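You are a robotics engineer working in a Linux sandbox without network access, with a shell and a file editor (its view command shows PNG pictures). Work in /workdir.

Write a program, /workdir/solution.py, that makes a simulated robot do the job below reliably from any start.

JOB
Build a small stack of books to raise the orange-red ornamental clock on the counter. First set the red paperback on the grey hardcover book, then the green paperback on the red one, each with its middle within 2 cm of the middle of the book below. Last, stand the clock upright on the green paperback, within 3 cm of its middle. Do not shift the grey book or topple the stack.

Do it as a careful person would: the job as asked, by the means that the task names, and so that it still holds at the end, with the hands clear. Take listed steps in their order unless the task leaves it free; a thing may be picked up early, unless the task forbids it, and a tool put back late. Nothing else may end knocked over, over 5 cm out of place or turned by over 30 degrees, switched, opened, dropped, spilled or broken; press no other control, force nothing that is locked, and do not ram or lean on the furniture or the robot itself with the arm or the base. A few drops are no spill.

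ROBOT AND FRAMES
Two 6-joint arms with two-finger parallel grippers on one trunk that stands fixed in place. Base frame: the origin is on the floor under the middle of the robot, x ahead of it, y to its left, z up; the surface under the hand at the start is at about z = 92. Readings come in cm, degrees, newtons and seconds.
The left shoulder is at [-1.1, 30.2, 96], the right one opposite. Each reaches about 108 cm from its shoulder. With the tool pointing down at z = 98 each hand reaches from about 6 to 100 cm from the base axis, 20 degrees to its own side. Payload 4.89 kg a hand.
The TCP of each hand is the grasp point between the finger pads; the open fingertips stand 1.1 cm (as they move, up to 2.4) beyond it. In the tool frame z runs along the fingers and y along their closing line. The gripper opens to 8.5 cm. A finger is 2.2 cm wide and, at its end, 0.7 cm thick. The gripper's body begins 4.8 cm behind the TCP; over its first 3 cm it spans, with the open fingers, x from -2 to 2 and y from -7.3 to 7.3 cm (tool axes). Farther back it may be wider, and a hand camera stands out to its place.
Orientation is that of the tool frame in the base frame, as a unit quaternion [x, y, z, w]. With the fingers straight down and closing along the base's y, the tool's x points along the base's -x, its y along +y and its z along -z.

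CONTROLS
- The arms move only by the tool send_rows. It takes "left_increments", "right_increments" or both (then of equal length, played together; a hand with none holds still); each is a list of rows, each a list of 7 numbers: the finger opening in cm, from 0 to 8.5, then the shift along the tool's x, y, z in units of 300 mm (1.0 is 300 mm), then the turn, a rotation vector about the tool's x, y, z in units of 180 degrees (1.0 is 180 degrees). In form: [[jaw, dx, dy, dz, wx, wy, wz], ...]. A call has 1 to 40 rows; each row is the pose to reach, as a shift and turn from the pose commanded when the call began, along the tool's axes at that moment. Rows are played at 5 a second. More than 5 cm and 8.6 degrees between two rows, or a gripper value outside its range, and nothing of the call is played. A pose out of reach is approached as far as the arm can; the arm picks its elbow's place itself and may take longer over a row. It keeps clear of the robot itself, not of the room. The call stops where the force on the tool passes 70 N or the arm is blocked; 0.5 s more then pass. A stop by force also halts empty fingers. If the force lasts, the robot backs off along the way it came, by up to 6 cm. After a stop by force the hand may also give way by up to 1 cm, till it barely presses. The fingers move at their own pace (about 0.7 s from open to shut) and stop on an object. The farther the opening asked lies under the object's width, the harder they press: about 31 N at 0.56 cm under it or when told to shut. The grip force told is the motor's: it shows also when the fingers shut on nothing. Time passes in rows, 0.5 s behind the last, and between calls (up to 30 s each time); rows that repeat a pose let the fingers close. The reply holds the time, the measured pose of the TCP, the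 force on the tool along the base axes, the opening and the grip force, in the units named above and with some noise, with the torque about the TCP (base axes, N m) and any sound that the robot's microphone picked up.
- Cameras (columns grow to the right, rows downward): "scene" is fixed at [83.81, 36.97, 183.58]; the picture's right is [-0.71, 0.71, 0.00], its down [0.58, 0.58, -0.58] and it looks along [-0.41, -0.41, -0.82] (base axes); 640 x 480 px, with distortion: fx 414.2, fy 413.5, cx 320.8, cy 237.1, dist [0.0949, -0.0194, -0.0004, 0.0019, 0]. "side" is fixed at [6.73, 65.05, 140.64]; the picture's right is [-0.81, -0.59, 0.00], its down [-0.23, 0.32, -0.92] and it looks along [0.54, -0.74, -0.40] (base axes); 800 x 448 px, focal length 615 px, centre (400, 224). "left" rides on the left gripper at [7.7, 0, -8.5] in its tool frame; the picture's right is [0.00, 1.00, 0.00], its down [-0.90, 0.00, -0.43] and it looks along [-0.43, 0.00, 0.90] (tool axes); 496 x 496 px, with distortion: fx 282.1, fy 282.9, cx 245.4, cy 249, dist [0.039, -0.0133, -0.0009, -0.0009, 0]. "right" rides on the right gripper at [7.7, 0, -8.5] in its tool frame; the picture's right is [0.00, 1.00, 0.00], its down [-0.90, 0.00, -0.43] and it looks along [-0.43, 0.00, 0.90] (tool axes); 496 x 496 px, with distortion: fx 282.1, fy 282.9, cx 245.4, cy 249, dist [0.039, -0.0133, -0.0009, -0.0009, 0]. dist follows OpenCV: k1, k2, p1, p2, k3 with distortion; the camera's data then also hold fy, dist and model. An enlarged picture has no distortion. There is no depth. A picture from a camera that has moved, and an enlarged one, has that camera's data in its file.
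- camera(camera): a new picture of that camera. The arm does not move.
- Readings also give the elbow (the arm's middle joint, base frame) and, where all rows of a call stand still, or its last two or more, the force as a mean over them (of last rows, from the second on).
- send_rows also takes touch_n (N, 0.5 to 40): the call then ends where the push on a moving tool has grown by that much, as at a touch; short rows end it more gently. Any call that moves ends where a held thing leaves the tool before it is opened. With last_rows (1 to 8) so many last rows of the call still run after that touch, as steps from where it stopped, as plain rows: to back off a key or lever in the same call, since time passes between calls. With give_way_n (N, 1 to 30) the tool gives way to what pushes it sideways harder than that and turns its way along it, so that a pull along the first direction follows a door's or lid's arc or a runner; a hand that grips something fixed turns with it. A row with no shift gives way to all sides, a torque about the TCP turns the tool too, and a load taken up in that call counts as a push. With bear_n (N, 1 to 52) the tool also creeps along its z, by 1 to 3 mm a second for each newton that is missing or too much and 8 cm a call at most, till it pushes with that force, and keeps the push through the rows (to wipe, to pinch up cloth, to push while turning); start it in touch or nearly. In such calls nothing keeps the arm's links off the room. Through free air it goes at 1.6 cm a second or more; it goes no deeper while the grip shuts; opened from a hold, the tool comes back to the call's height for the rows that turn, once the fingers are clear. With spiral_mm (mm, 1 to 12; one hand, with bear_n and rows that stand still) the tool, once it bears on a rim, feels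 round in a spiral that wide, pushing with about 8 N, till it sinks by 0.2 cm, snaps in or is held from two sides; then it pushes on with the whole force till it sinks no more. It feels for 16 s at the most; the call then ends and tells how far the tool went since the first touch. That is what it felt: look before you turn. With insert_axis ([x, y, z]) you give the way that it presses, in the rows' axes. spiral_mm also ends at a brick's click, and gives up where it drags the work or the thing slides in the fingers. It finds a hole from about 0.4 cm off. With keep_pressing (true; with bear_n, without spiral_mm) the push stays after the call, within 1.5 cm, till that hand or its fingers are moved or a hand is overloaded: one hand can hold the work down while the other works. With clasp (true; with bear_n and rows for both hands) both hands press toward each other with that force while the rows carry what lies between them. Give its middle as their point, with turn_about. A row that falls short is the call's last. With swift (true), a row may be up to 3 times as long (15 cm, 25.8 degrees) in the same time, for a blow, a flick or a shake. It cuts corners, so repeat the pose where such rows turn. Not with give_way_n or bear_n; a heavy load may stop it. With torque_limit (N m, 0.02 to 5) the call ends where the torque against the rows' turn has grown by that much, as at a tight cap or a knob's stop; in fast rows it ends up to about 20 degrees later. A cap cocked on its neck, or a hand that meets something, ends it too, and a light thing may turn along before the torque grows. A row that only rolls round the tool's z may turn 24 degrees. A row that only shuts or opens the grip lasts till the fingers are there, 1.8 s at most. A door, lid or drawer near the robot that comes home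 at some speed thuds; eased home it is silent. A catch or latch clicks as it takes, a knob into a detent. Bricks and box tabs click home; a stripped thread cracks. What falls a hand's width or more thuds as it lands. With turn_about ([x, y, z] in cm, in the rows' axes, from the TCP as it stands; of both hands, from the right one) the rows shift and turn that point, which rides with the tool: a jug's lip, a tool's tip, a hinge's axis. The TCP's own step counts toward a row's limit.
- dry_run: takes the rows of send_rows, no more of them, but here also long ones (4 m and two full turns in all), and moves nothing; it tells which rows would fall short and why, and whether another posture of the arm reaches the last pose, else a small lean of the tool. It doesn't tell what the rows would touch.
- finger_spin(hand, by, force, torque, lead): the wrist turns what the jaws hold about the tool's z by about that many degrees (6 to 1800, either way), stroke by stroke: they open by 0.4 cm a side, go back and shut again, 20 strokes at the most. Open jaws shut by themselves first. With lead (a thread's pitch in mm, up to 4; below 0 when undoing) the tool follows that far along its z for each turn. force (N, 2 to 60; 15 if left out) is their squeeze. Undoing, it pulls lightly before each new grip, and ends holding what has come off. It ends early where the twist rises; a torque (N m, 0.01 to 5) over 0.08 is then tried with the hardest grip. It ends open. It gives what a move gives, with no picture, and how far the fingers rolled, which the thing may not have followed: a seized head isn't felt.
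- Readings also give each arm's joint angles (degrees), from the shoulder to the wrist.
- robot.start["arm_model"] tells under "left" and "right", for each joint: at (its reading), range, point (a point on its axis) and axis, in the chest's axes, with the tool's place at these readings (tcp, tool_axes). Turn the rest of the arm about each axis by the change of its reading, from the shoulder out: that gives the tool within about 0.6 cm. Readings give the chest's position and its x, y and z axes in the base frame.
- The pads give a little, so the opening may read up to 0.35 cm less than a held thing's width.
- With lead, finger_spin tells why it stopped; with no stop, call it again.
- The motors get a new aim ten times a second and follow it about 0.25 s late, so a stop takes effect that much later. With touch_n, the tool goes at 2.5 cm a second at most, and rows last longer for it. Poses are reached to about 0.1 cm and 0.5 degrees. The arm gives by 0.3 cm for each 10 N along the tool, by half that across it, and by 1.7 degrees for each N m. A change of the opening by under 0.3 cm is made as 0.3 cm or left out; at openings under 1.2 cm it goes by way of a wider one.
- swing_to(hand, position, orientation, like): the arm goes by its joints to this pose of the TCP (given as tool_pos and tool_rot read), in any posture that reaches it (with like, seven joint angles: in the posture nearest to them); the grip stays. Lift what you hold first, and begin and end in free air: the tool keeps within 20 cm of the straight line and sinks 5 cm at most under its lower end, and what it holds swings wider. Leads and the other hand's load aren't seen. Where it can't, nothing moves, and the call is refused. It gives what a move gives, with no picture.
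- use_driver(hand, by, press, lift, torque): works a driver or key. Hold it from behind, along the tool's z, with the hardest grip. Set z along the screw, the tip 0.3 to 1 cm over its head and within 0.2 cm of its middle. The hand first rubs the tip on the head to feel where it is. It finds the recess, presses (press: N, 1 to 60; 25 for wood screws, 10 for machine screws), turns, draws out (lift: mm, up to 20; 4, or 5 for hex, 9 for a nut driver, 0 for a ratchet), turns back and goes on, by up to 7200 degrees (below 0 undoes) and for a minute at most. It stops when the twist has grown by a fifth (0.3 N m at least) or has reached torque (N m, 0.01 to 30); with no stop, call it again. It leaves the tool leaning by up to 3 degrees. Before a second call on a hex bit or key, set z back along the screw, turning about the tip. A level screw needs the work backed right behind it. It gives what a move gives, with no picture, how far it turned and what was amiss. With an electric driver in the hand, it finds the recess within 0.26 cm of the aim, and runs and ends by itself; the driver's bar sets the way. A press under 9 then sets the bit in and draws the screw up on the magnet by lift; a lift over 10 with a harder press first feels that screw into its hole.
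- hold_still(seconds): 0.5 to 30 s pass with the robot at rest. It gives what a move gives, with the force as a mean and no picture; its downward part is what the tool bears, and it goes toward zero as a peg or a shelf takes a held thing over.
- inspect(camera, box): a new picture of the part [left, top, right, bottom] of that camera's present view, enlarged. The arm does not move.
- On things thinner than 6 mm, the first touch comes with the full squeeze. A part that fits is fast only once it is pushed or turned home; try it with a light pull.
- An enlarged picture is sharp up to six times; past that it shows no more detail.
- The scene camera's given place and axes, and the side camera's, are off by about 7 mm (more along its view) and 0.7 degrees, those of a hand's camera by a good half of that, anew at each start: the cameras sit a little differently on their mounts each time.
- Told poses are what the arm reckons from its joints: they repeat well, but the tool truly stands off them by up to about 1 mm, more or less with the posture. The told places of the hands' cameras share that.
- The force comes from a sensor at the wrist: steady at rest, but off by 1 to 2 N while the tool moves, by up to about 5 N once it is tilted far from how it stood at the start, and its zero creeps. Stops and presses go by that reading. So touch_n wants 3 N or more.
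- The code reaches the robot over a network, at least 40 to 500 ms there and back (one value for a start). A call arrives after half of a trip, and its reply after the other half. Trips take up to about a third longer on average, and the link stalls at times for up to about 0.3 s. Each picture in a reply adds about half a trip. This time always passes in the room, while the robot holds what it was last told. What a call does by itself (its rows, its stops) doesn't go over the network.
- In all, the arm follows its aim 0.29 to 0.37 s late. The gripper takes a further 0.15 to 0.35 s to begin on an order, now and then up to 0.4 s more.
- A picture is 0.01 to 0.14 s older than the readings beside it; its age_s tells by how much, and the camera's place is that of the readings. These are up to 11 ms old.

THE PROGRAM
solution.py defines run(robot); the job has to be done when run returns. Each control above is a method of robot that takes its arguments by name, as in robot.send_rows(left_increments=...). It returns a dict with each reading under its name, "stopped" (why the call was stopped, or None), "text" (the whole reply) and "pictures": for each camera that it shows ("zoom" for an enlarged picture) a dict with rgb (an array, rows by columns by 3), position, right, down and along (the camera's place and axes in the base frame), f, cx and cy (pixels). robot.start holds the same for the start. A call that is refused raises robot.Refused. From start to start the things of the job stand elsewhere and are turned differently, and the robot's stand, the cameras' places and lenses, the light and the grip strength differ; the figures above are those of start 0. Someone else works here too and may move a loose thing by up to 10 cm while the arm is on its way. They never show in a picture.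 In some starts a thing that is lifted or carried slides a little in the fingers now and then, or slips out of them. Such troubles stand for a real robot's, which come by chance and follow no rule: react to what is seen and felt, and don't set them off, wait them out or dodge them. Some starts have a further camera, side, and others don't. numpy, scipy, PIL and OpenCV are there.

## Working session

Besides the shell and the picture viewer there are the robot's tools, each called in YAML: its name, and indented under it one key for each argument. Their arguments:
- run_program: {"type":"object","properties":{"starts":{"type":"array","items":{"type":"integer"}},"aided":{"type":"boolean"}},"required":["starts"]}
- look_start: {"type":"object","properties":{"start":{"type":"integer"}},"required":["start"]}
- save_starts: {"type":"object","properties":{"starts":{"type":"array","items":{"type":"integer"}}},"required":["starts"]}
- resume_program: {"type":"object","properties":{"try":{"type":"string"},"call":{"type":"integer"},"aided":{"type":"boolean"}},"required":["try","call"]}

Start 0 reads:
t: 0.0
left_tool_pos: [38.12, 7.15, 122.12]
left_tool_rot: [0.0, 1.0, 0.0, 0.0]
left_force: [0.0, 0.0, 0.0]
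left_torque: [0.0, 0.0, 0.0]
left_grip_width: 8.51
left_grip_force: 0.0
left_joint angles: [30.9, -4.0, 0.0, 82.3, 78.4, 90.0, 30.9]
left_elbow: [3.09, 42.89, 138.4]
right_tool_pos: [32.93, -20.51, 132.61]
right_tool_rot: [0.0, 1.0, 0.0, 0.0]
right_force: [0.0, 0.0, 0.0]
right_torque: [0.0, 0.0, 0.0]
right_grip_width: 8.51
right_grip_force: 0.0
right_joint angles: [15.7, -16.3, 0.0, 75.6, 59.3, 90.0, 15.7]
right_elbow: [-5.7, -44.58, 136.79]
chest position: [-0.01, 0.02, 96.01]
chest axes: [[1.0, 0.0, 0.0], [0.0, 1.0, 0.0], [0.0, 0.0, 1.0]]
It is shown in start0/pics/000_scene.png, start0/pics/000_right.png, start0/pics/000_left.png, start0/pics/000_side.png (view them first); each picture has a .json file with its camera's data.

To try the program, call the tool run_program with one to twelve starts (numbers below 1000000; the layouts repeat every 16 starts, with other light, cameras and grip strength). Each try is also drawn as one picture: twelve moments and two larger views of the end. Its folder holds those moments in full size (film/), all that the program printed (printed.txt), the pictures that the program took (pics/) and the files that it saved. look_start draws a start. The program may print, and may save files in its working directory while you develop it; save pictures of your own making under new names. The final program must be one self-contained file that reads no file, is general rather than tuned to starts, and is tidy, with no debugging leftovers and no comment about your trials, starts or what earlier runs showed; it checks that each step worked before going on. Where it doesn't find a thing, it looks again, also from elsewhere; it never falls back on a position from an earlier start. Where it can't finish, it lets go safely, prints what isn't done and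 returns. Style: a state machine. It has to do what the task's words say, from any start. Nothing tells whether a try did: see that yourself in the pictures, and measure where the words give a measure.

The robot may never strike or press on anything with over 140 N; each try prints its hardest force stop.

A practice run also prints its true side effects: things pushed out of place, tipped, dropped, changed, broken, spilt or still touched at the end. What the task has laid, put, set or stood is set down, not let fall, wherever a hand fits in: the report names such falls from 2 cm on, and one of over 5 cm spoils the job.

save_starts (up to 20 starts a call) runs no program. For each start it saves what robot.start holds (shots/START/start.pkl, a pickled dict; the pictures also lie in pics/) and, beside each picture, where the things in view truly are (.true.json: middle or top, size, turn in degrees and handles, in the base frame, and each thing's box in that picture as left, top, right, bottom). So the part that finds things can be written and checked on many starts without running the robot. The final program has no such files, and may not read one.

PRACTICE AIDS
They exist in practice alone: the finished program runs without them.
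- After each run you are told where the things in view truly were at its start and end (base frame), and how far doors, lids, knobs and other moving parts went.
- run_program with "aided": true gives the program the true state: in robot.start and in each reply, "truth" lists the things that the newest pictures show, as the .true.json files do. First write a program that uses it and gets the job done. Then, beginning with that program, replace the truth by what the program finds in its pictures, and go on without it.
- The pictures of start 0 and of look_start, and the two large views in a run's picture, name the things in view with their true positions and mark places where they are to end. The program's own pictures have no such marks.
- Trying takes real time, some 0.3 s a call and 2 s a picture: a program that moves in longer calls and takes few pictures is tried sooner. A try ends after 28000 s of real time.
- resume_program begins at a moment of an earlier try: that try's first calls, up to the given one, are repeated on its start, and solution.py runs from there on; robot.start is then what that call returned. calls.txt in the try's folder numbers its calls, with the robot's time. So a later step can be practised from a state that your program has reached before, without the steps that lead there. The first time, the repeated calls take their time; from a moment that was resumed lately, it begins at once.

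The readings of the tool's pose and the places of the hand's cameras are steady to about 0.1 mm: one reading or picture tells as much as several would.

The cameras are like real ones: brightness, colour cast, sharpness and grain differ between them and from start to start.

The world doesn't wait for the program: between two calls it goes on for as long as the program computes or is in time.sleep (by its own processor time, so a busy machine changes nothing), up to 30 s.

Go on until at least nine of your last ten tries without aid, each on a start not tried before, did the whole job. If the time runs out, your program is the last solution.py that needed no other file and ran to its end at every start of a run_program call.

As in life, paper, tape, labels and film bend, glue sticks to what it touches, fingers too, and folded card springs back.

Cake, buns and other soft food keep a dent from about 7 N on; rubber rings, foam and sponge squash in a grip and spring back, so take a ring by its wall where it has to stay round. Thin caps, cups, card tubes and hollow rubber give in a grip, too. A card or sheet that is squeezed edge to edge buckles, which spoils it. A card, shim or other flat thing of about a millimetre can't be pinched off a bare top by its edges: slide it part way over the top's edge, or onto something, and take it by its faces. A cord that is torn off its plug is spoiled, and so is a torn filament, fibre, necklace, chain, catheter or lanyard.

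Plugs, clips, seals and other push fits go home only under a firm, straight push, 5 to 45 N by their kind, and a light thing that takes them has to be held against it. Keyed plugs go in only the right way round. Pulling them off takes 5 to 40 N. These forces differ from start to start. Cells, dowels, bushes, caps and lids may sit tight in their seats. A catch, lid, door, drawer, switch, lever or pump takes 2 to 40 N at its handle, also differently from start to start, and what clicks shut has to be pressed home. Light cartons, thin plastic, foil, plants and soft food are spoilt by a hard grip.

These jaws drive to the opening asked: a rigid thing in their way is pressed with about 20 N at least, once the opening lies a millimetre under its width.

```bash
cd /workdir; ls -laR . | head -50; cat start0/pics/*.json; python3 -c "import sys, numpy, scipy, cv2, PIL; print(sys.version, numpy.__version__, scipy.__version__, cv2.__version__, PIL.__version__)"; nproc; free -g
```

```text
.:
total 16
drwxr-xr-x  4 agent agent 4096 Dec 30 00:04 .
drwxr-xr-x 22 root  root  4096 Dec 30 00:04 ..
drwxr-xr-x  2 agent agent 4096 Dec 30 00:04 pics
drwxr-xr-x  3 agent agent 4096 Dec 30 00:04 start0

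./pics:
total 8
drwxr-xr-x 2 agent agent 4096 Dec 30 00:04 .
drwxr-xr-x 4 agent agent 4096 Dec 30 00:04 ..

./start0:
total 12
drwxr-xr-x 3 agent agent 4096 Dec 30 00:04 .
drwxr-xr-x 4 agent agent 4096 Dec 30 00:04 ..
drwxr-xr-x 2 agent agent 4096 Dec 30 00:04 pics

./start0/pics:
total 1604
drwxr-xr-x 2 agent agent   4096 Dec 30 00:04 .
drwxr-xr-x 3 agent agent   4096 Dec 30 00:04 ..
-rw-r--r-- 1 agent agent    272 Jan  1  1970 000_left.json
-rw-r--r-- 1 agent agent 282565 Jan  1  1970 000_left.png
-rw-r--r-- 1 agent agent    275 Jan  1  1970 000_right.json
-rw-r--r-- 1 agent agent 310831 Jan  1  1970 000_right.png
-rw-r--r-- 1 agent agent    274 Jan  1  1970 000_scene.json
-rw-r--r-- 1 agent agent 498301 Jan  1  1970 000_scene.png
-rw-r--r-- 1 agent agent    196 Jan  1  1970 000_side.json
-rw-r--r-- 1 agent agent 520882 Jan  1  1970 000_side.png
{"position": [30.49, 7.11, 130.6], "right": [0.0007, 1.0, -0.0011], "down": [0.9016, -0.0001, 0.4326], "along": [0.4326, -0.0012, -0.9016], "f": 282.1, "cx": 245.4, "cy": 249.0, "fy": 282.9, "dist": [0.039, -0.0133, -0.0009, -0.0009, 0], "model": "radial", "age_s": 0.035}{"position": [25.23, -20.45, 141.12], "right": [0.0005, 1.0, -0.0003], "down": [0.9015, -0.0003, 0.4329], "along": [0.4329, -0.0004, -0.9015], "f": 282.1, "cx": 245.4, "cy": 249.0, "fy": 282.9, "dist": [0.039, -0.0133, -0.0009, -0.0009, 0], "model": "radial", "age_s": 0.051}{"position": [83.81, 36.97, 183.58], "right": [-0.7052, 0.709, 0.0], "down": [0.5794, 0.5762, -0.5765], "along": [-0.4087, -0.4065, -0.8171], "f": 414.2, "cx": 320.8, "cy": 237.1, "fy": 413.5, "dist": [0.0949, -0.0194, -0.0004, 0.0019, 0], "model": "radial", "age_s": 0.049}{"position": [6.73, 65.05, 140.64], "right": [-0.8094, -0.5873, 0.0], "down": [-0.2328, 0.3209, -0.9181], "along": [0.5392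, -0.7431, -0.3964], "f": 615.4, "cx": 400.0, "cy": 224.0, "age_s": 0.023}3.13.15 (main, Aug  5 2026, 12:25:43) [GCC 15.3.0] 2.3.5 1.16.1 4.12.0 12.3.0
2
               total        used        free      shared  buff/cache   available
Mem:               3           0           3           0           0           3
Swap:              0           0           0
```

View /workdir/start0/pics/000_scene.png

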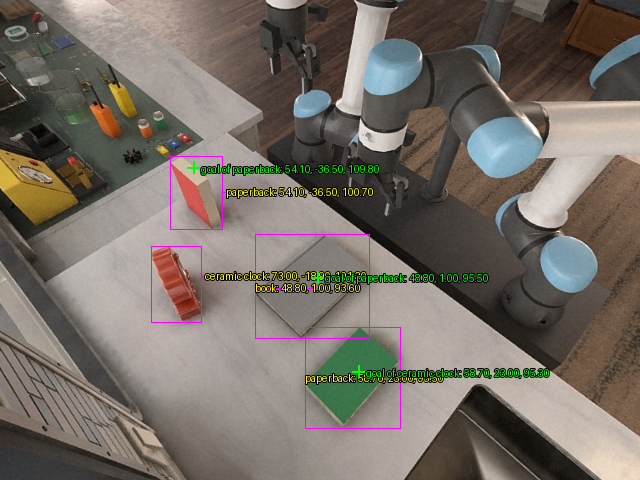

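View /workdir/start0/pics/000_right.png

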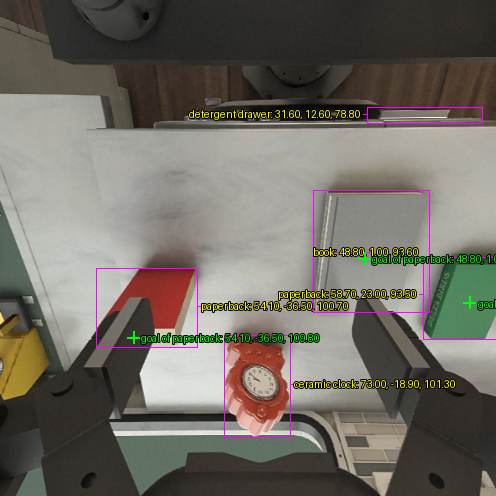

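View /workdir/start0/pics/000_left.png

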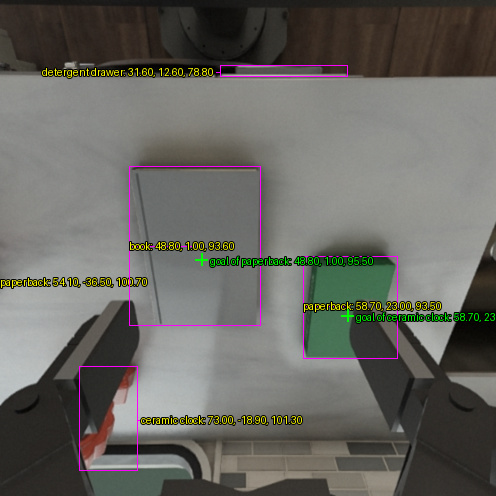

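View /workdir/start0/pics/000_side.png

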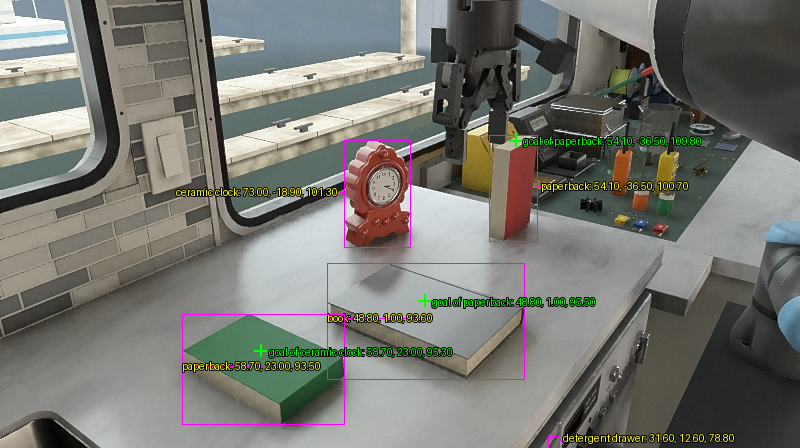

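save_starts:
  starts: [0,1,2,3,4,5,6,7,8,9,10,11,12,13,14,15]

```text
shots/0: start.pkl, pics/000_scene.true.json, pics/000_right.true.json, pics/000_left.true.json, pics/000_side.true.json
shots/1: start.pkl, pics/000_scene.true.json, pics/000_right.true.json, pics/000_left.true.json, pics/000_side.true.json
shots/2: start.pkl, pics/000_scene.true.json, pics/000_right.true.json, pics/000_left.true.json, pics/000_side.true.json
shots/3: start.pkl, pics/000_scene.true.json, pics/000_right.true.json, pics/000_left.true.json, pics/000_side.true.json
shots/4: start.pkl, pics/000_scene.true.json, pics/000_right.true.json, pics/000_left.true.json, pics/000_side.true.json
shots/5: start.pkl, pics/000_scene.true.json, pics/000_right.true.json, pics/000_left.true.json, pics/000_side.true.json
shots/6: start.pkl, pics/000_scene.true.json, pics/000_right.true.json, pics/000_left.true.json, pics/000_side.true.json
shots/7: start.pkl, pics/000_scene.true.json, pics/000_right.true.json, pics/000_left.true.json, pics/000_side.true.json
shots/8: start.pkl, pics/000_scene.true.json, pics/000_right.true.json, pics/000_left.true.json, pics/000_side.true.json
shots/9: start.pkl, pics/000_scene.true.json, pics/000_right.true.json, pics/000_left.true.json, pics/000_side.true.json
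shots/10: start.pkl, pics/000_scene.true.json, pics/000_right.true.json, pics/000_left.true.json, pics/000_side.true.json
shots/11: start.pkl, pics/000_scene.true.json, pics/000_right.true.json, pics/000_left.true.json, pics/000_side.true.json
shots/12: start.pkl, pics/000_scene.true.json, pics/000_right.true.json, pics/000_left.true.json, pics/000_side.true.json
shots/13: start.pkl, pics/000_scene.true.json, pics/000_right.true.json, pics/000_left.true.json, pics/000_side.true.json
shots/14: start.pkl, pics/000_scene.true.json, pics/000_right.true.json, pics/000_left.true.json, pics/000_side.true.json
shots/15: start.pkl, pics/000_scene.true.json, pics/000_right.true.json, pics/000_left.true.json, pics/000_side.true.json
```

```bash
cd /workdir; ls shots/0 shots/0/pics; cat shots/0/pics/000_scene.true.json; echo; python3 -c "
import pickle
d=pickle.load(open('shots/0/start.pkl','rb'))
for k,v in d.items():
    if k=='pictures':
        for c,p in v.items(): print(c,{a:(b if a!='rgb' else b.shape) for a,b in p.items()})
    else: print(k,repr(v))
"
```

```text
shots/0:
pics
start.pkl

shots/0/pics:
000_left.json
000_left.png
000_left.true.json
000_right.json
000_right.png
000_right.true.json
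000_scene.json
000_scene.png
000_scene.true.json
000_side.json
000_side.png
000_side.true.json
{"time_s": 0.0, "things": [{"name": "paperback", "centre": [54.1, -36.5, 100.7], "size": [3.4, 11.0, 17.5], "yaw": 0.0, "tilt": 0, "foot_top_z": [92.0, 109.5], "box": [170, 156, 222, 229]}, {"name": "book", "centre": [48.8, 1.0, 93.6], "size": [3.2, 16.0, 23.5], "yaw": -180.0, "tilt": 90, "foot_top_z": [92.0, 95.2], "box": [255, 234, 369, 338]}, {"name": "paperback", "centre": [58.7, 23.0, 93.5], "size": [3.0, 11.0, 17.5], "yaw": 178.0, "tilt": 90, "foot_top_z": [92.0, 95.0], "box": [305, 327, 400, 428]}, {"name": "ceramic clock", "centre": [73.0, -18.9, 101.3], "size": [12.6, 4.8, 18.6], "yaw": -108.0, "tilt": 0, "foot_top_z": [92.0, 110.6], "box": [151, 246, 201, 322]}, {"name": "detergent drawer", "centre": [31.6, 12.6, 78.8], "handles": [[24.7, 12.8, 77.8]], "moves": "slides", "axis": [-1.0, 0.0, 0.0], "now": 0.0, "shut_open": [0.0, 15.0]}]}
stopped None
text 't: 0.0\nleft_tool_pos: [38.12, 7.15, 122.12]\nleft_tool_rot: [0.0, 1.0, 0.0, 0.0]\nleft_force: [0.0, 0.0, 0.0]\nleft_torque: [0.0, 0.0, 0.0]\nleft_grip_width: 8.51\nleft_grip_force: 0.0\nleft_joint angles: [30.9, -4.0, 0.0, 82.3, 78.4, 90.0, 30.9]\nleft_elbow: [3.09, 42.89, 138.4]\nright_tool_pos: [32.93, -20.51, 132.61]\nright_tool_rot: [0.0, 1.0, 0.0, 0.0]\nright_force: [0.0, 0.0, 0.0]\nright_torque: [0.0, 0.0, 0.0]\nright_grip_width: 8.51\nright_grip_force: 0.0\nright_joint angles: [15.7, -16.3, 0.0, 75.6, 59.3, 90.0, 15.7]\nright_elbow: [-5.7, -44.58, 136.79]\nchest position: [-0.01, 0.02, 96.01]\nchest axes: [[1.0, 0.0, 0.0], [0.0, 1.0, 0.0], [0.0, 0.0, 1.0]]'
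t 0.0
left_tool_pos [38.12, 7.15, 122.12]
left_tool_rot [0.0, 1.0, 0.0, 0.0]
left_force [0.0, 0.0, 0.0]
left_torque [0.0, 0.0, 0.0]
left_grip_width 8.51
left_grip_force 0.0
left_joint angles [30.9, -4.0, 0.0, 82.3, 78.4, 90.0, 30.9]
left_elbow [3.09, 42.89, 138.4]
right_tool_pos [32.93, -20.51, 132.61]
right_tool_rot [0.0, 1.0, 0.0, 0.0]
right_force [0.0, 0.0, 0.0]
right_torque [0.0, 0.0, 0.0]
right_grip_width 8.51
right_grip_force 0.0
right_joint angles [15.7, -16.3, 0.0, 75.6, 59.3, 90.0, 15.7]
right_elbow [-5.7, -44.58, 136.79]
chest position [-0.01, 0.02, 96.01]
chest axes [[1.0, 0.0, 0.0], [0.0, 1.0, 0.0], [0.0, 0.0, 1.0]]
scene {'position': array([ 83.81,  36.97, 183.58]), 'right': array([-0.7052,  0.709 ,  0.    ]), 'down': array([ 0.5794,  0.5762, -0.5765]), 'along': array([-0.4087, -0.4065, -0.8171]), 'f': 414.2, 'cx': 320.8, 'cy': 237.1, 'fy': 413.5, 'dist': array([ 0.0949, -0.0194, -0.0004,  0.0019,  0.    ]), 'model': 'radial', 'age_s': 0.049, 'rgb': (480, 640, 3)}
right {'position': array([ 25.23, -20.45, 141.12]), 'right': array([ 5.e-04,  1.e+00, -3.e-04]), 'down': array([ 9.015e-01, -3.000e-04,  4.329e-01]), 'along': array([ 4.329e-01, -4.000e-04, -9.015e-01]), 'f': 282.1, 'cx': 245.4, 'cy': 249.0, 'fy': 282.9, 'dist': array([ 0.039 , -0.0133, -0.0009, -0.0009,  0.    ]), 'model': 'radial', 'age_s': 0.051, 'rgb': (496, 496, 3)}
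left {'position': array([ 30.49,   7.11, 130.6 ]), 'right': array([ 7.0e-04,  1.0e+00, -1.1e-03]), 'down': array([ 9.016e-01, -1.000e-04,  4.326e-01]), 'along': array([ 0.4326, -0.0012, -0.9016]), 'f': 282.1, 'cx': 245.4, 'cy': 249.0, 'fy': 282.9, 'dist': array([ 0.039 , -0.0133, -0.0009, -0.0009,  0.    ]), 'model': 'radial', 'age_s': 0.035, 'rgb': (496, 496, 3)}
side {'position': array([  6.73,  65.05, 140.64]), 'right': array([-0.8094, -0.5873,  0.    ]), 'down': array([-0.2328,  0.3209, -0.9181]), 'along': array([ 0.5392, -0.7431, -0.3964]), 'f': 615.4, 'cx': 400.0, 'cy': 224.0, 'age_s': 0.023, 'rgb': (448, 800, 3)}
arm_model {'left': {'at': [30.91, -3.96, 0.0, 82.3, 78.37, 89.97, 30.89], 'range': [[-170.0, 170.0], [-95.0, 112.0], [0.0, 0.0], [2.0, 164.0], [-66.0, 273.0], [-170.0, 170.0], [-175.0, 175.0]], 'point': [[6.0, 42.0, 0.0], [-1.09, 30.16, 0.0], [-1.09, 30.16, 0.0], [3.12, 42.91, 42.4], [36.06, 23.18, 50.32], [29.54, 12.29, 50.32], [38.12, 7.14, 40.33]], 'axis': [[0.0, 0.0, -1.0], [0.5137, 0.8579, 0.0], [0.0, 0.0, 0.0], [0.5137, 0.8579, 0.0], [-0.5137, -0.8579, 0.0], [0.8579, -0.5137, 0.0005], [-0.0002, 0.0007, 1.0]], 'slides': [False, False, False, False, False, False, False], 'tcp': [38.12, 7.13, 26.12], 'tool_axes': [[-1.0, 0.0003, -0.0002], [0.0003, 1.0, -0.0007], [0.0002, -0.0007, -1.0]]}, 'right': {'at': [15.7, -16.35, 0.0, 75.63, 59.3, 90.01, 15.72], 'range': [[-170.0, 170.0], [-95.0, 112.0], [0.0, 0.0], [2.0, 164.0], [-66.0, 273.0], [-170.0, 170.0], [-175.0, 175.0]], 'point': [[6.0, -42.0, 0.0], [2.27, -28.72, 0.0], [2.27, -28.72, 0.0], [-5.71, -44.56, 40.78], [26.74, -35.44, 60.81], [23.3, -23.22, 60.81], [32.93, -20.51, 50.81]], 'axis': [[0.0, 0.0, 1.0], [-0.2706, 0.9627, 0.0], [0.0, 0.0, 0.0], [-0.2706, 0.9627, 0.0], [0.2706, -0.9627, 0.0], [-0.9627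, -0.2706, -0.0003], [0.0003, -0.0001, -1.0]], 'slides': [False, False, False, False, False, False, False], 'tcp': [32.93, -20.51, 36.6], 'tool_axes': [[-1.0, 0.0004, -0.0003], [0.0004, 1.0, -0.0001], [0.0003, -0.0001, -1.0]]}}
```

```bash
cd /workdir; cat > summ.py <<'E'
import json,glob,pickle,sys
for s in range(16):
    d=pickle.load(open(f'shots/{s}/start.pkl','rb'))
    th={}
    for f in glob.glob(f'shots/{s}/pics/*.true.json'):
        for t in json.load(open(f))['things']:
            th[(t['name'],tuple(t['centre']))]=t
    print('==',s,list(d['pictures']),d['left_tool_pos'],d['right_tool_pos'],d['left_tool_rot'],d['right_tool_rot'],d['chest position'], 'scene',d['pictures']['scene']['position'])
    for k,t in th.items():
        print('   ',{a:b for a,b in t.items() if a!='box'})
E
python3 summ.py
python3 -c "
from PIL import Image
for c,(w,h) in dict(scene=(640,480)).items():
  for g in range(4):
    im=Image.new('RGB',(w*2,h*2))
    for i in range(4):
        im.paste(Image.open(f'shots/{g*4+i}/pics/000_{c}.png'),((i%2)*w,(i//2)*h))
    im.save(f'/tmp/m_{c}_{g}.png')
"
```

```text
== 0 ['scene', 'right', 'left', 'side'] [38.12, 7.15, 122.12] [32.93, -20.51, 132.61] [0.0, 1.0, 0.0, 0.0] [0.0, 1.0, 0.0, 0.0] [-0.01, 0.02, 96.01] scene [ 83.81  36.97 183.58]
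    {'name': 'paperback', 'centre': [54.1, -36.5, 100.7], 'size': [3.4, 11.0, 17.5], 'yaw': 0.0, 'tilt': 0, 'foot_top_z': [92.0, 109.5]}
    {'name': 'book', 'centre': [48.8, 1.0, 93.6], 'size': [3.2, 16.0, 23.5], 'yaw': -180.0, 'tilt': 90, 'foot_top_z': [92.0, 95.2]}
    {'name': 'paperback', 'centre': [58.7, 23.0, 93.5], 'size': [3.0, 11.0, 17.5], 'yaw': 178.0, 'tilt': 90, 'foot_top_z': [92.0, 95.0]}
    {'name': 'ceramic clock', 'centre': [73.0, -18.9, 101.3], 'size': [12.6, 4.8, 18.6], 'yaw': -108.0, 'tilt': 0, 'foot_top_z': [92.0, 110.6]}
    {'name': 'detergent drawer', 'centre': [31.6, 12.6, 78.8], 'handles': [[24.7, 12.8, 77.8]], 'moves': 'slides', 'axis': [-1.0, 0.0, 0.0], 'now': 0.0, 'shut_open': [0.0, 15.0]}
== 1 ['scene', 'right', 'left', 'side'] [37.56, 9.68, 127.69] [38.2, -28.21, 134.97] [-0.001, 1.0, 0.0, 0.0] [0.0, 1.0, 0.0, 0.0] [0.01, -0.0, 96.02] scene [ 75.61  53.35 168.82]
    {'name': 'paperback', 'centre': [48.5, -34.2, 100.7], 'size': [3.4, 11.0, 17.5], 'yaw': 0.0, 'tilt': 0, 'foot_top_z': [92.0, 109.5]}
    {'name': 'book', 'centre': [48.7, -4.0, 93.6], 'size': [3.2, 16.0, 23.5], 'yaw': -180.0, 'tilt': 90, 'foot_top_z': [92.0, 95.2]}
    {'name': 'paperback', 'centre': [58.7, 18.0, 93.5], 'size': [3.0, 11.0, 17.5], 'yaw': 178.0, 'tilt': 90, 'foot_top_z': [92.0, 95.0]}
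    {'name': 'ceramic clock', 'centre': [79.5, -21.6, 101.3], 'size': [12.6, 4.8, 18.6], 'yaw': -108.0, 'tilt': 0, 'foot_top_z': [92.0, 110.6]}
== 2 ['scene', 'right', 'left', 'side'] [38.1, 7.19, 125.09] [32.24, -21.61, 133.14] [0.001, 1.0, 0.0, -0.001] [-0.001, 1.0, 0.0, 0.0] [-0.01, 0.01, 96.0] scene [ 68.9   62.75 160.3 ]
    {'name': 'paperback', 'centre': [56.2, -29.5, 100.7], 'size': [3.4, 11.0, 17.5], 'yaw': 0.0, 'tilt': 0, 'foot_top_z': [92.0, 109.5]}
    {'name': 'book', 'centre': [48.8, -4.0, 93.6], 'size': [3.2, 16.0, 23.5], 'yaw': -180.0, 'tilt': 90, 'foot_top_z': [92.0, 95.2]}
    {'name': 'paperback', 'centre': [58.7, 18.0, 93.5], 'size': [3.0, 11.0, 17.5], 'yaw': 178.0, 'tilt': 90, 'foot_top_z': [92.0, 95.0]}
    {'name': 'ceramic clock', 'centre': [65.1, -24.6, 101.3], 'size': [12.6, 4.8, 18.6], 'yaw': -108.0, 'tilt': 0, 'foot_top_z': [92.0, 110.6]}
== 3 ['scene', 'right', 'left', 'side'] [38.08, 7.47, 129.68] [32.26, -21.64, 134.57] [0.0, 1.0, 0.0, 0.0] [0.0, 1.0, 0.0, 0.0] [-0.01, 0.01, 95.99] scene [  4.91 -63.02 155.07]
    {'name': 'paperback', 'centre': [55.6, -37.9, 100.7], 'size': [3.4, 11.0, 17.5], 'yaw': 0.0, 'tilt': 0, 'foot_top_z': [92.0, 109.5]}
    {'name': 'book', 'centre': [48.8, -4.0, 93.6], 'size': [3.2, 16.0, 23.5], 'yaw': -180.0, 'tilt': 90, 'foot_top_z': [92.0, 95.2]}
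    {'name': 'paperback', 'centre': [58.7, 18.0, 93.5], 'size': [3.0, 11.0, 17.5], 'yaw': 178.0, 'tilt': 90, 'foot_top_z': [92.0, 95.0]}
    {'name': 'ceramic clock', 'centre': [86.2, -14.2, 101.3], 'size': [12.6, 4.8, 18.6], 'yaw': -108.0, 'tilt': 0, 'foot_top_z': [92.0, 110.6]}
== 4 ['scene', 'right', 'left', 'side'] [34.58, 17.57, 131.39] [43.7, -18.53, 126.24] [0.001, 1.0, 0.0, 0.0] [0.001, 1.0, 0.0, 0.001] [0.01, 0.01, 96.01] scene [100.2  -63.52 167.58]
    {'name': 'paperback', 'centre': [44.8, -20.0, 100.7], 'size': [3.4, 11.0, 17.5], 'yaw': 0.0, 'tilt': 0, 'foot_top_z': [92.0, 109.5]}
    {'name': 'book', 'centre': [63.8, 6.0, 93.6], 'size': [3.2, 16.0, 23.5], 'yaw': -180.0, 'tilt': 90, 'foot_top_z': [92.0, 95.2]}
    {'name': 'paperback', 'centre': [73.7, 28.0, 93.5], 'size': [3.0, 11.0, 17.5], 'yaw': 178.0, 'tilt': 90, 'foot_top_z': [92.0, 95.0]}
    {'name': 'ceramic clock', 'centre': [92.2, -30.4, 101.3], 'size': [12.6, 4.8, 18.6], 'yaw': -108.0, 'tilt': 0, 'foot_top_z': [92.0, 110.6]}
    {'name': 'wash temperature dial', 'centre': [40.6, -12.1, 81.9], 'handles': [[40.1, -12.1, 81.9]], 'moves': 'turns', 'axis': [1.0, 0.0, 0.0], 'pivot': [41.3, -12.1, 81.9], 'now': -60.0, 'shut_open': [-60.0, 60.0]}
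== 5 ['scene', 'right', 'left', 'side'] [38.2, 6.85, 125.53] [49.47, -26.36, 124.7] [0.0, 1.0, 0.0, 0.001] [0.0, 1.0, 0.001, 0.0] [0.01, 0.01, 96.01] scene [ 63.09  65.33 173.51]
    {'name': 'paperback', 'centre': [41.5, -36.6, 100.7], 'size': [3.4, 11.0, 17.5], 'yaw': 0.0, 'tilt': 0, 'foot_top_z': [92.0, 109.5]}
    {'name': 'book', 'centre': [48.8, 1.0, 93.6], 'size': [3.2, 16.0, 23.5], 'yaw': -180.0, 'tilt': 90, 'foot_top_z': [92.0, 95.2]}
    {'name': 'paperback', 'centre': [58.7, 23.0, 93.5], 'size': [3.0, 11.0, 17.5], 'yaw': 178.0, 'tilt': 90, 'foot_top_z': [92.0, 95.0]}
    {'name': 'ceramic clock', 'centre': [89.5, -26.2, 101.3], 'size': [12.6, 4.8, 18.6], 'yaw': -108.0, 'tilt': 0, 'foot_top_z': [92.0, 110.6]}
== 6 ['scene', 'right', 'left', 'side'] [38.72, -2.81, 122.37] [40.85, -43.76, 122.48] [0.0, 1.0, 0.0, 0.0] [0.0, 1.0, 0.0, -0.001] [-0.0, 0.0, 96.01] scene [ -42.09 -136.19  185.97]
    {'name': 'paperback', 'centre': [62.2, -104.3, 86.4], 'size': [3.4, 11.0, 17.5], 'yaw': 142.0, 'tilt': 109, 'foot_top_z': [82.0, 90.8]}
    {'name': 'book', 'centre': [48.7, -4.0, 93.6], 'size': [3.2, 16.0, 23.5], 'yaw': -180.0, 'tilt': 90, 'foot_top_z': [92.0, 95.2]}
    {'name': 'paperback', 'centre': [58.7, 18.0, 93.5], 'size': [3.0, 11.0, 17.5], 'yaw': 178.0, 'tilt': 90, 'foot_top_z': [92.0, 95.0]}
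    {'name': 'ceramic clock', 'centre': [74.6, -40.8, 101.3], 'size': [12.6, 4.8, 18.6], 'yaw': -108.0, 'tilt': 0, 'foot_top_z': [92.0, 110.6]}
== 7 ['scene', 'right', 'left', 'side'] [38.68, 3.21, 124.77] [43.35, -35.49, 129.41] [0.0, 1.0, -0.001, 0.0] [0.0, 1.0, 0.001, 0.0] [-0.0, 0.0, 96.0] scene [ 85.51  37.15 179.16]
    {'name': 'paperback', 'centre': [37.2, -39.0, 100.7], 'size': [3.4, 11.0, 17.5], 'yaw': 0.0, 'tilt': 0, 'foot_top_z': [92.0, 109.5]}
    {'name': 'book', 'centre': [48.8, -4.0, 93.6], 'size': [3.2, 16.0, 23.5], 'yaw': -180.0, 'tilt': 90, 'foot_top_z': [92.0, 95.2]}
    {'name': 'paperback', 'centre': [58.7, 18.0, 93.5], 'size': [3.0, 11.0, 17.5], 'yaw': 178.0, 'tilt': 90, 'foot_top_z': [92.0, 95.0]}
    {'name': 'ceramic clock', 'centre': [59.2, -28.6, 101.3], 'size': [12.6, 4.8, 18.6], 'yaw': -108.0, 'tilt': 0, 'foot_top_z': [92.0, 110.6]}
== 8 ['scene', 'right', 'left', 'side'] [45.65, 12.72, 122.06] [37.56, -28.99, 131.05] [0.0, 1.0, 0.0, -0.001] [-0.001, 1.0, -0.001, 0.0] [-0.02, 0.01, 96.01] scene [-35.73 -70.01 188.37]
    {'name': 'paperback', 'centre': [36.8, -40.4, 100.7], 'size': [3.4, 11.0, 17.5], 'yaw': 0.0, 'tilt': 0, 'foot_top_z': [92.0, 109.5]}
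    {'name': 'book', 'centre': [48.8, 1.0, 93.6], 'size': [3.2, 16.0, 23.5], 'yaw': -180.0, 'tilt': 90, 'foot_top_z': [92.0, 95.2]}
    {'name': 'paperback', 'centre': [58.7, 23.0, 93.5], 'size': [3.0, 11.0, 17.5], 'yaw': 178.0, 'tilt': 90, 'foot_top_z': [92.0, 95.0]}
    {'name': 'ceramic clock', 'centre': [82.7, -24.2, 101.3], 'size': [12.6, 4.8, 18.6], 'yaw': -108.0, 'tilt': 0, 'foot_top_z': [92.0, 110.6]}
== 9 ['scene', 'right', 'left', 'side'] [36.65, 12.95, 125.25] [41.93, -22.03, 125.36] [0.0, 1.0, 0.0, -0.001] [0.0, 1.0, 0.0, 0.0] [-0.0, 0.01, 96.0] scene [ 57.17  52.55 185.58]
    {'name': 'paperback', 'centre': [45.1, -37.2, 100.7], 'size': [3.4, 11.0, 17.5], 'yaw': 0.0, 'tilt': 0, 'foot_top_z': [92.0, 109.5]}
    {'name': 'book', 'centre': [48.8, 6.0, 93.6], 'size': [3.2, 16.0, 23.5], 'yaw': -180.0, 'tilt': 90, 'foot_top_z': [92.0, 95.2]}
    {'name': 'paperback', 'centre': [58.7, 28.0, 93.5], 'size': [3.0, 11.0, 17.5], 'yaw': 178.0, 'tilt': 90, 'foot_top_z': [92.0, 95.0]}
    {'name': 'ceramic clock', 'centre': [70.9, -27.6, 101.3], 'size': [12.6, 4.8, 18.6], 'yaw': -108.0, 'tilt': 0, 'foot_top_z': [92.0, 110.6]}
== 10 ['scene', 'right', 'left', 'side'] [45.67, 12.84, 122.13] [47.64, -29.53, 126.58] [0.0, 1.0, 0.0, 0.001] [0.0, 1.0, 0.0, 0.0] [-0.01, -0.01, 96.0] scene [ 74.39  62.72 163.01]
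    {'name': 'paperback', 'centre': [56.5, -34.1, 100.7], 'size': [3.4, 11.0, 17.5], 'yaw': 0.0, 'tilt': 0, 'foot_top_z': [92.0, 109.5]}
    {'name': 'book', 'centre': [48.7, 1.0, 93.6], 'size': [3.2, 16.0, 23.5], 'yaw': -180.0, 'tilt': 90, 'foot_top_z': [92.0, 95.2]}
    {'name': 'paperback', 'centre': [58.7, 23.0, 93.5], 'size': [3.0, 11.0, 17.5], 'yaw': 178.0, 'tilt': 90, 'foot_top_z': [92.0, 95.0]}
    {'name': 'ceramic clock', 'centre': [76.6, -37.7, 101.3], 'size': [12.6, 4.8, 18.6], 'yaw': -108.0, 'tilt': 0, 'foot_top_z': [92.0, 110.6]}
== 11 ['scene', 'right', 'left', 'side'] [45.32, 13.91, 122.09] [49.3, -26.74, 122.17] [0.0, 1.0, 0.0, 0.0] [-0.001, 1.0, 0.001, 0.002] [0.02, 0.02, 96.01] scene [ 79.93 -80.81 165.34]
    {'name': 'paperback', 'centre': [41.6, -41.2, 100.7], 'size': [3.4, 11.0, 17.5], 'yaw': 0.0, 'tilt': 0, 'foot_top_z': [92.0, 109.5]}
    {'name': 'book', 'centre': [53.8, 1.0, 93.6], 'size': [3.2, 16.0, 23.5], 'yaw': -180.0, 'tilt': 90, 'foot_top_z': [92.0, 95.2]}
    {'name': 'paperback', 'centre': [63.7, 23.0, 93.5], 'size': [3.0, 11.0, 17.5], 'yaw': 178.0, 'tilt': 90, 'foot_top_z': [92.0, 95.0]}
    {'name': 'ceramic clock', 'centre': [73.2, -21.8, 101.3], 'size': [12.6, 4.8, 18.6], 'yaw': -108.0, 'tilt': 0, 'foot_top_z': [92.0, 110.6]}
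    {'name': 'detergent drawer', 'centre': [36.6, 12.6, 78.8], 'handles': [[29.7, 12.8, 77.8]], 'moves': 'slides', 'axis': [-1.0, 0.0, 0.0], 'now': 0.0, 'shut_open': [0.0, 15.0]}
== 12 ['scene', 'right', 'left', 'side'] [43.77, 18.35, 124.67] [49.31, -26.7, 124.52] [0.0, 1.0, -0.001, 0.0] [0.001, 1.0, 0.0, 0.0] [0.0, -0.01, 95.98] scene [ 84.97  47.58 181.36]
    {'name': 'paperback', 'centre': [47.0, -34.5, 100.7], 'size': [3.4, 11.0, 17.5], 'yaw': 0.0, 'tilt': 0, 'foot_top_z': [92.0, 109.5]}
    {'name': 'book', 'centre': [48.8, 6.0, 93.6], 'size': [3.2, 16.0, 23.5], 'yaw': -180.0, 'tilt': 90, 'foot_top_z': [92.0, 95.2]}
    {'name': 'paperback', 'centre': [58.7, 28.0, 93.5], 'size': [3.0, 11.0, 17.5], 'yaw': 178.0, 'tilt': 90, 'foot_top_z': [92.0, 95.0]}
    {'name': 'ceramic clock', 'centre': [78.9, -14.2, 101.3], 'size': [12.6, 4.8, 18.6], 'yaw': -108.0, 'tilt': 0, 'foot_top_z': [92.0, 110.6]}
== 13 ['scene', 'right', 'left', 'side'] [45.28, 13.98, 122.13] [35.06, -16.75, 133.14] [0.0, 1.0, -0.001, 0.001] [-0.002, 1.0, 0.0, -0.002] [0.01, 0.01, 96.01] scene [-26.25 -68.97 189.46]
    {'name': 'paperback', 'centre': [44.0, -28.9, 100.7], 'size': [3.4, 11.0, 17.5], 'yaw': 0.0, 'tilt': 0, 'foot_top_z': [92.0, 109.5]}
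    {'name': 'book', 'centre': [48.8, 1.0, 93.6], 'size': [3.2, 16.0, 23.5], 'yaw': -180.0, 'tilt': 90, 'foot_top_z': [92.0, 95.2]}
    {'name': 'paperback', 'centre': [58.7, 23.0, 93.5], 'size': [3.0, 11.0, 17.5], 'yaw': 178.0, 'tilt': 90, 'foot_top_z': [92.0, 95.0]}
    {'name': 'ceramic clock', 'centre': [66.9, -14.0, 101.3], 'size': [12.6, 4.8, 18.6], 'yaw': -108.0, 'tilt': 0, 'foot_top_z': [92.0, 110.6]}
== 14 ['scene', 'right', 'left', 'side'] [45.87, 12.16, 122.11] [32.55, -21.09, 130.91] [0.0, 1.0, 0.0, 0.0] [0.0, 1.0, 0.0, 0.0] [0.01, 0.0, 95.98] scene [ 83.07  46.8  173.8 ]
    {'name': 'paperback', 'centre': [58.5, -31.2, 100.7], 'size': [3.4, 11.0, 17.5], 'yaw': 0.0, 'tilt': 0, 'foot_top_z': [92.0, 109.5]}
    {'name': 'book', 'centre': [53.8, -4.0, 93.6], 'size': [3.2, 16.0, 23.5], 'yaw': -180.0, 'tilt': 90, 'foot_top_z': [92.0, 95.2]}
    {'name': 'paperback', 'centre': [63.7, 18.0, 93.5], 'size': [3.0, 11.0, 17.5], 'yaw': 178.0, 'tilt': 90, 'foot_top_z': [92.0, 95.0]}
    {'name': 'ceramic clock', 'centre': [74.2, -12.1, 101.3], 'size': [12.6, 4.8, 18.6], 'yaw': -108.0, 'tilt': 0, 'foot_top_z': [92.0, 110.6]}
    {'name': 'detergent drawer', 'centre': [36.6, 7.6, 78.8], 'handles': [[29.7, 7.8, 77.8]], 'moves': 'slides', 'axis': [-1.0, 0.0, 0.0], 'now': 0.0, 'shut_open': [0.0, 15.0]}
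== 15 ['scene', 'right', 'left', 'side'] [36.57, 12.94, 127.08] [42.5, -21.11, 127.89] [0.0, 1.0, 0.0, 0.0] [0.0, 1.0, 0.0, 0.0] [-0.01, -0.0, 96.0] scene [ 85.17 -54.59 175.83]
    {'name': 'paperback', 'centre': [51.1, -31.4, 100.7], 'size': [3.4, 11.0, 17.5], 'yaw': 0.0, 'tilt': 0, 'foot_top_z': [92.0, 109.5]}
    {'name': 'book', 'centre': [48.8, 1.0, 93.6], 'size': [3.2, 16.0, 23.5], 'yaw': -180.0, 'tilt': 90, 'foot_top_z': [92.0, 95.2]}
    {'name': 'paperback', 'centre': [58.7, 23.0, 93.5], 'size': [3.0, 11.0, 17.5], 'yaw': 178.0, 'tilt': 90, 'foot_top_z': [92.0, 95.0]}
    {'name': 'ceramic clock', 'centre': [80.9, -22.8, 101.3], 'size': [12.6, 4.8, 18.6], 'yaw': -108.0, 'tilt': 0, 'foot_top_z': [92.0, 110.6]}
```

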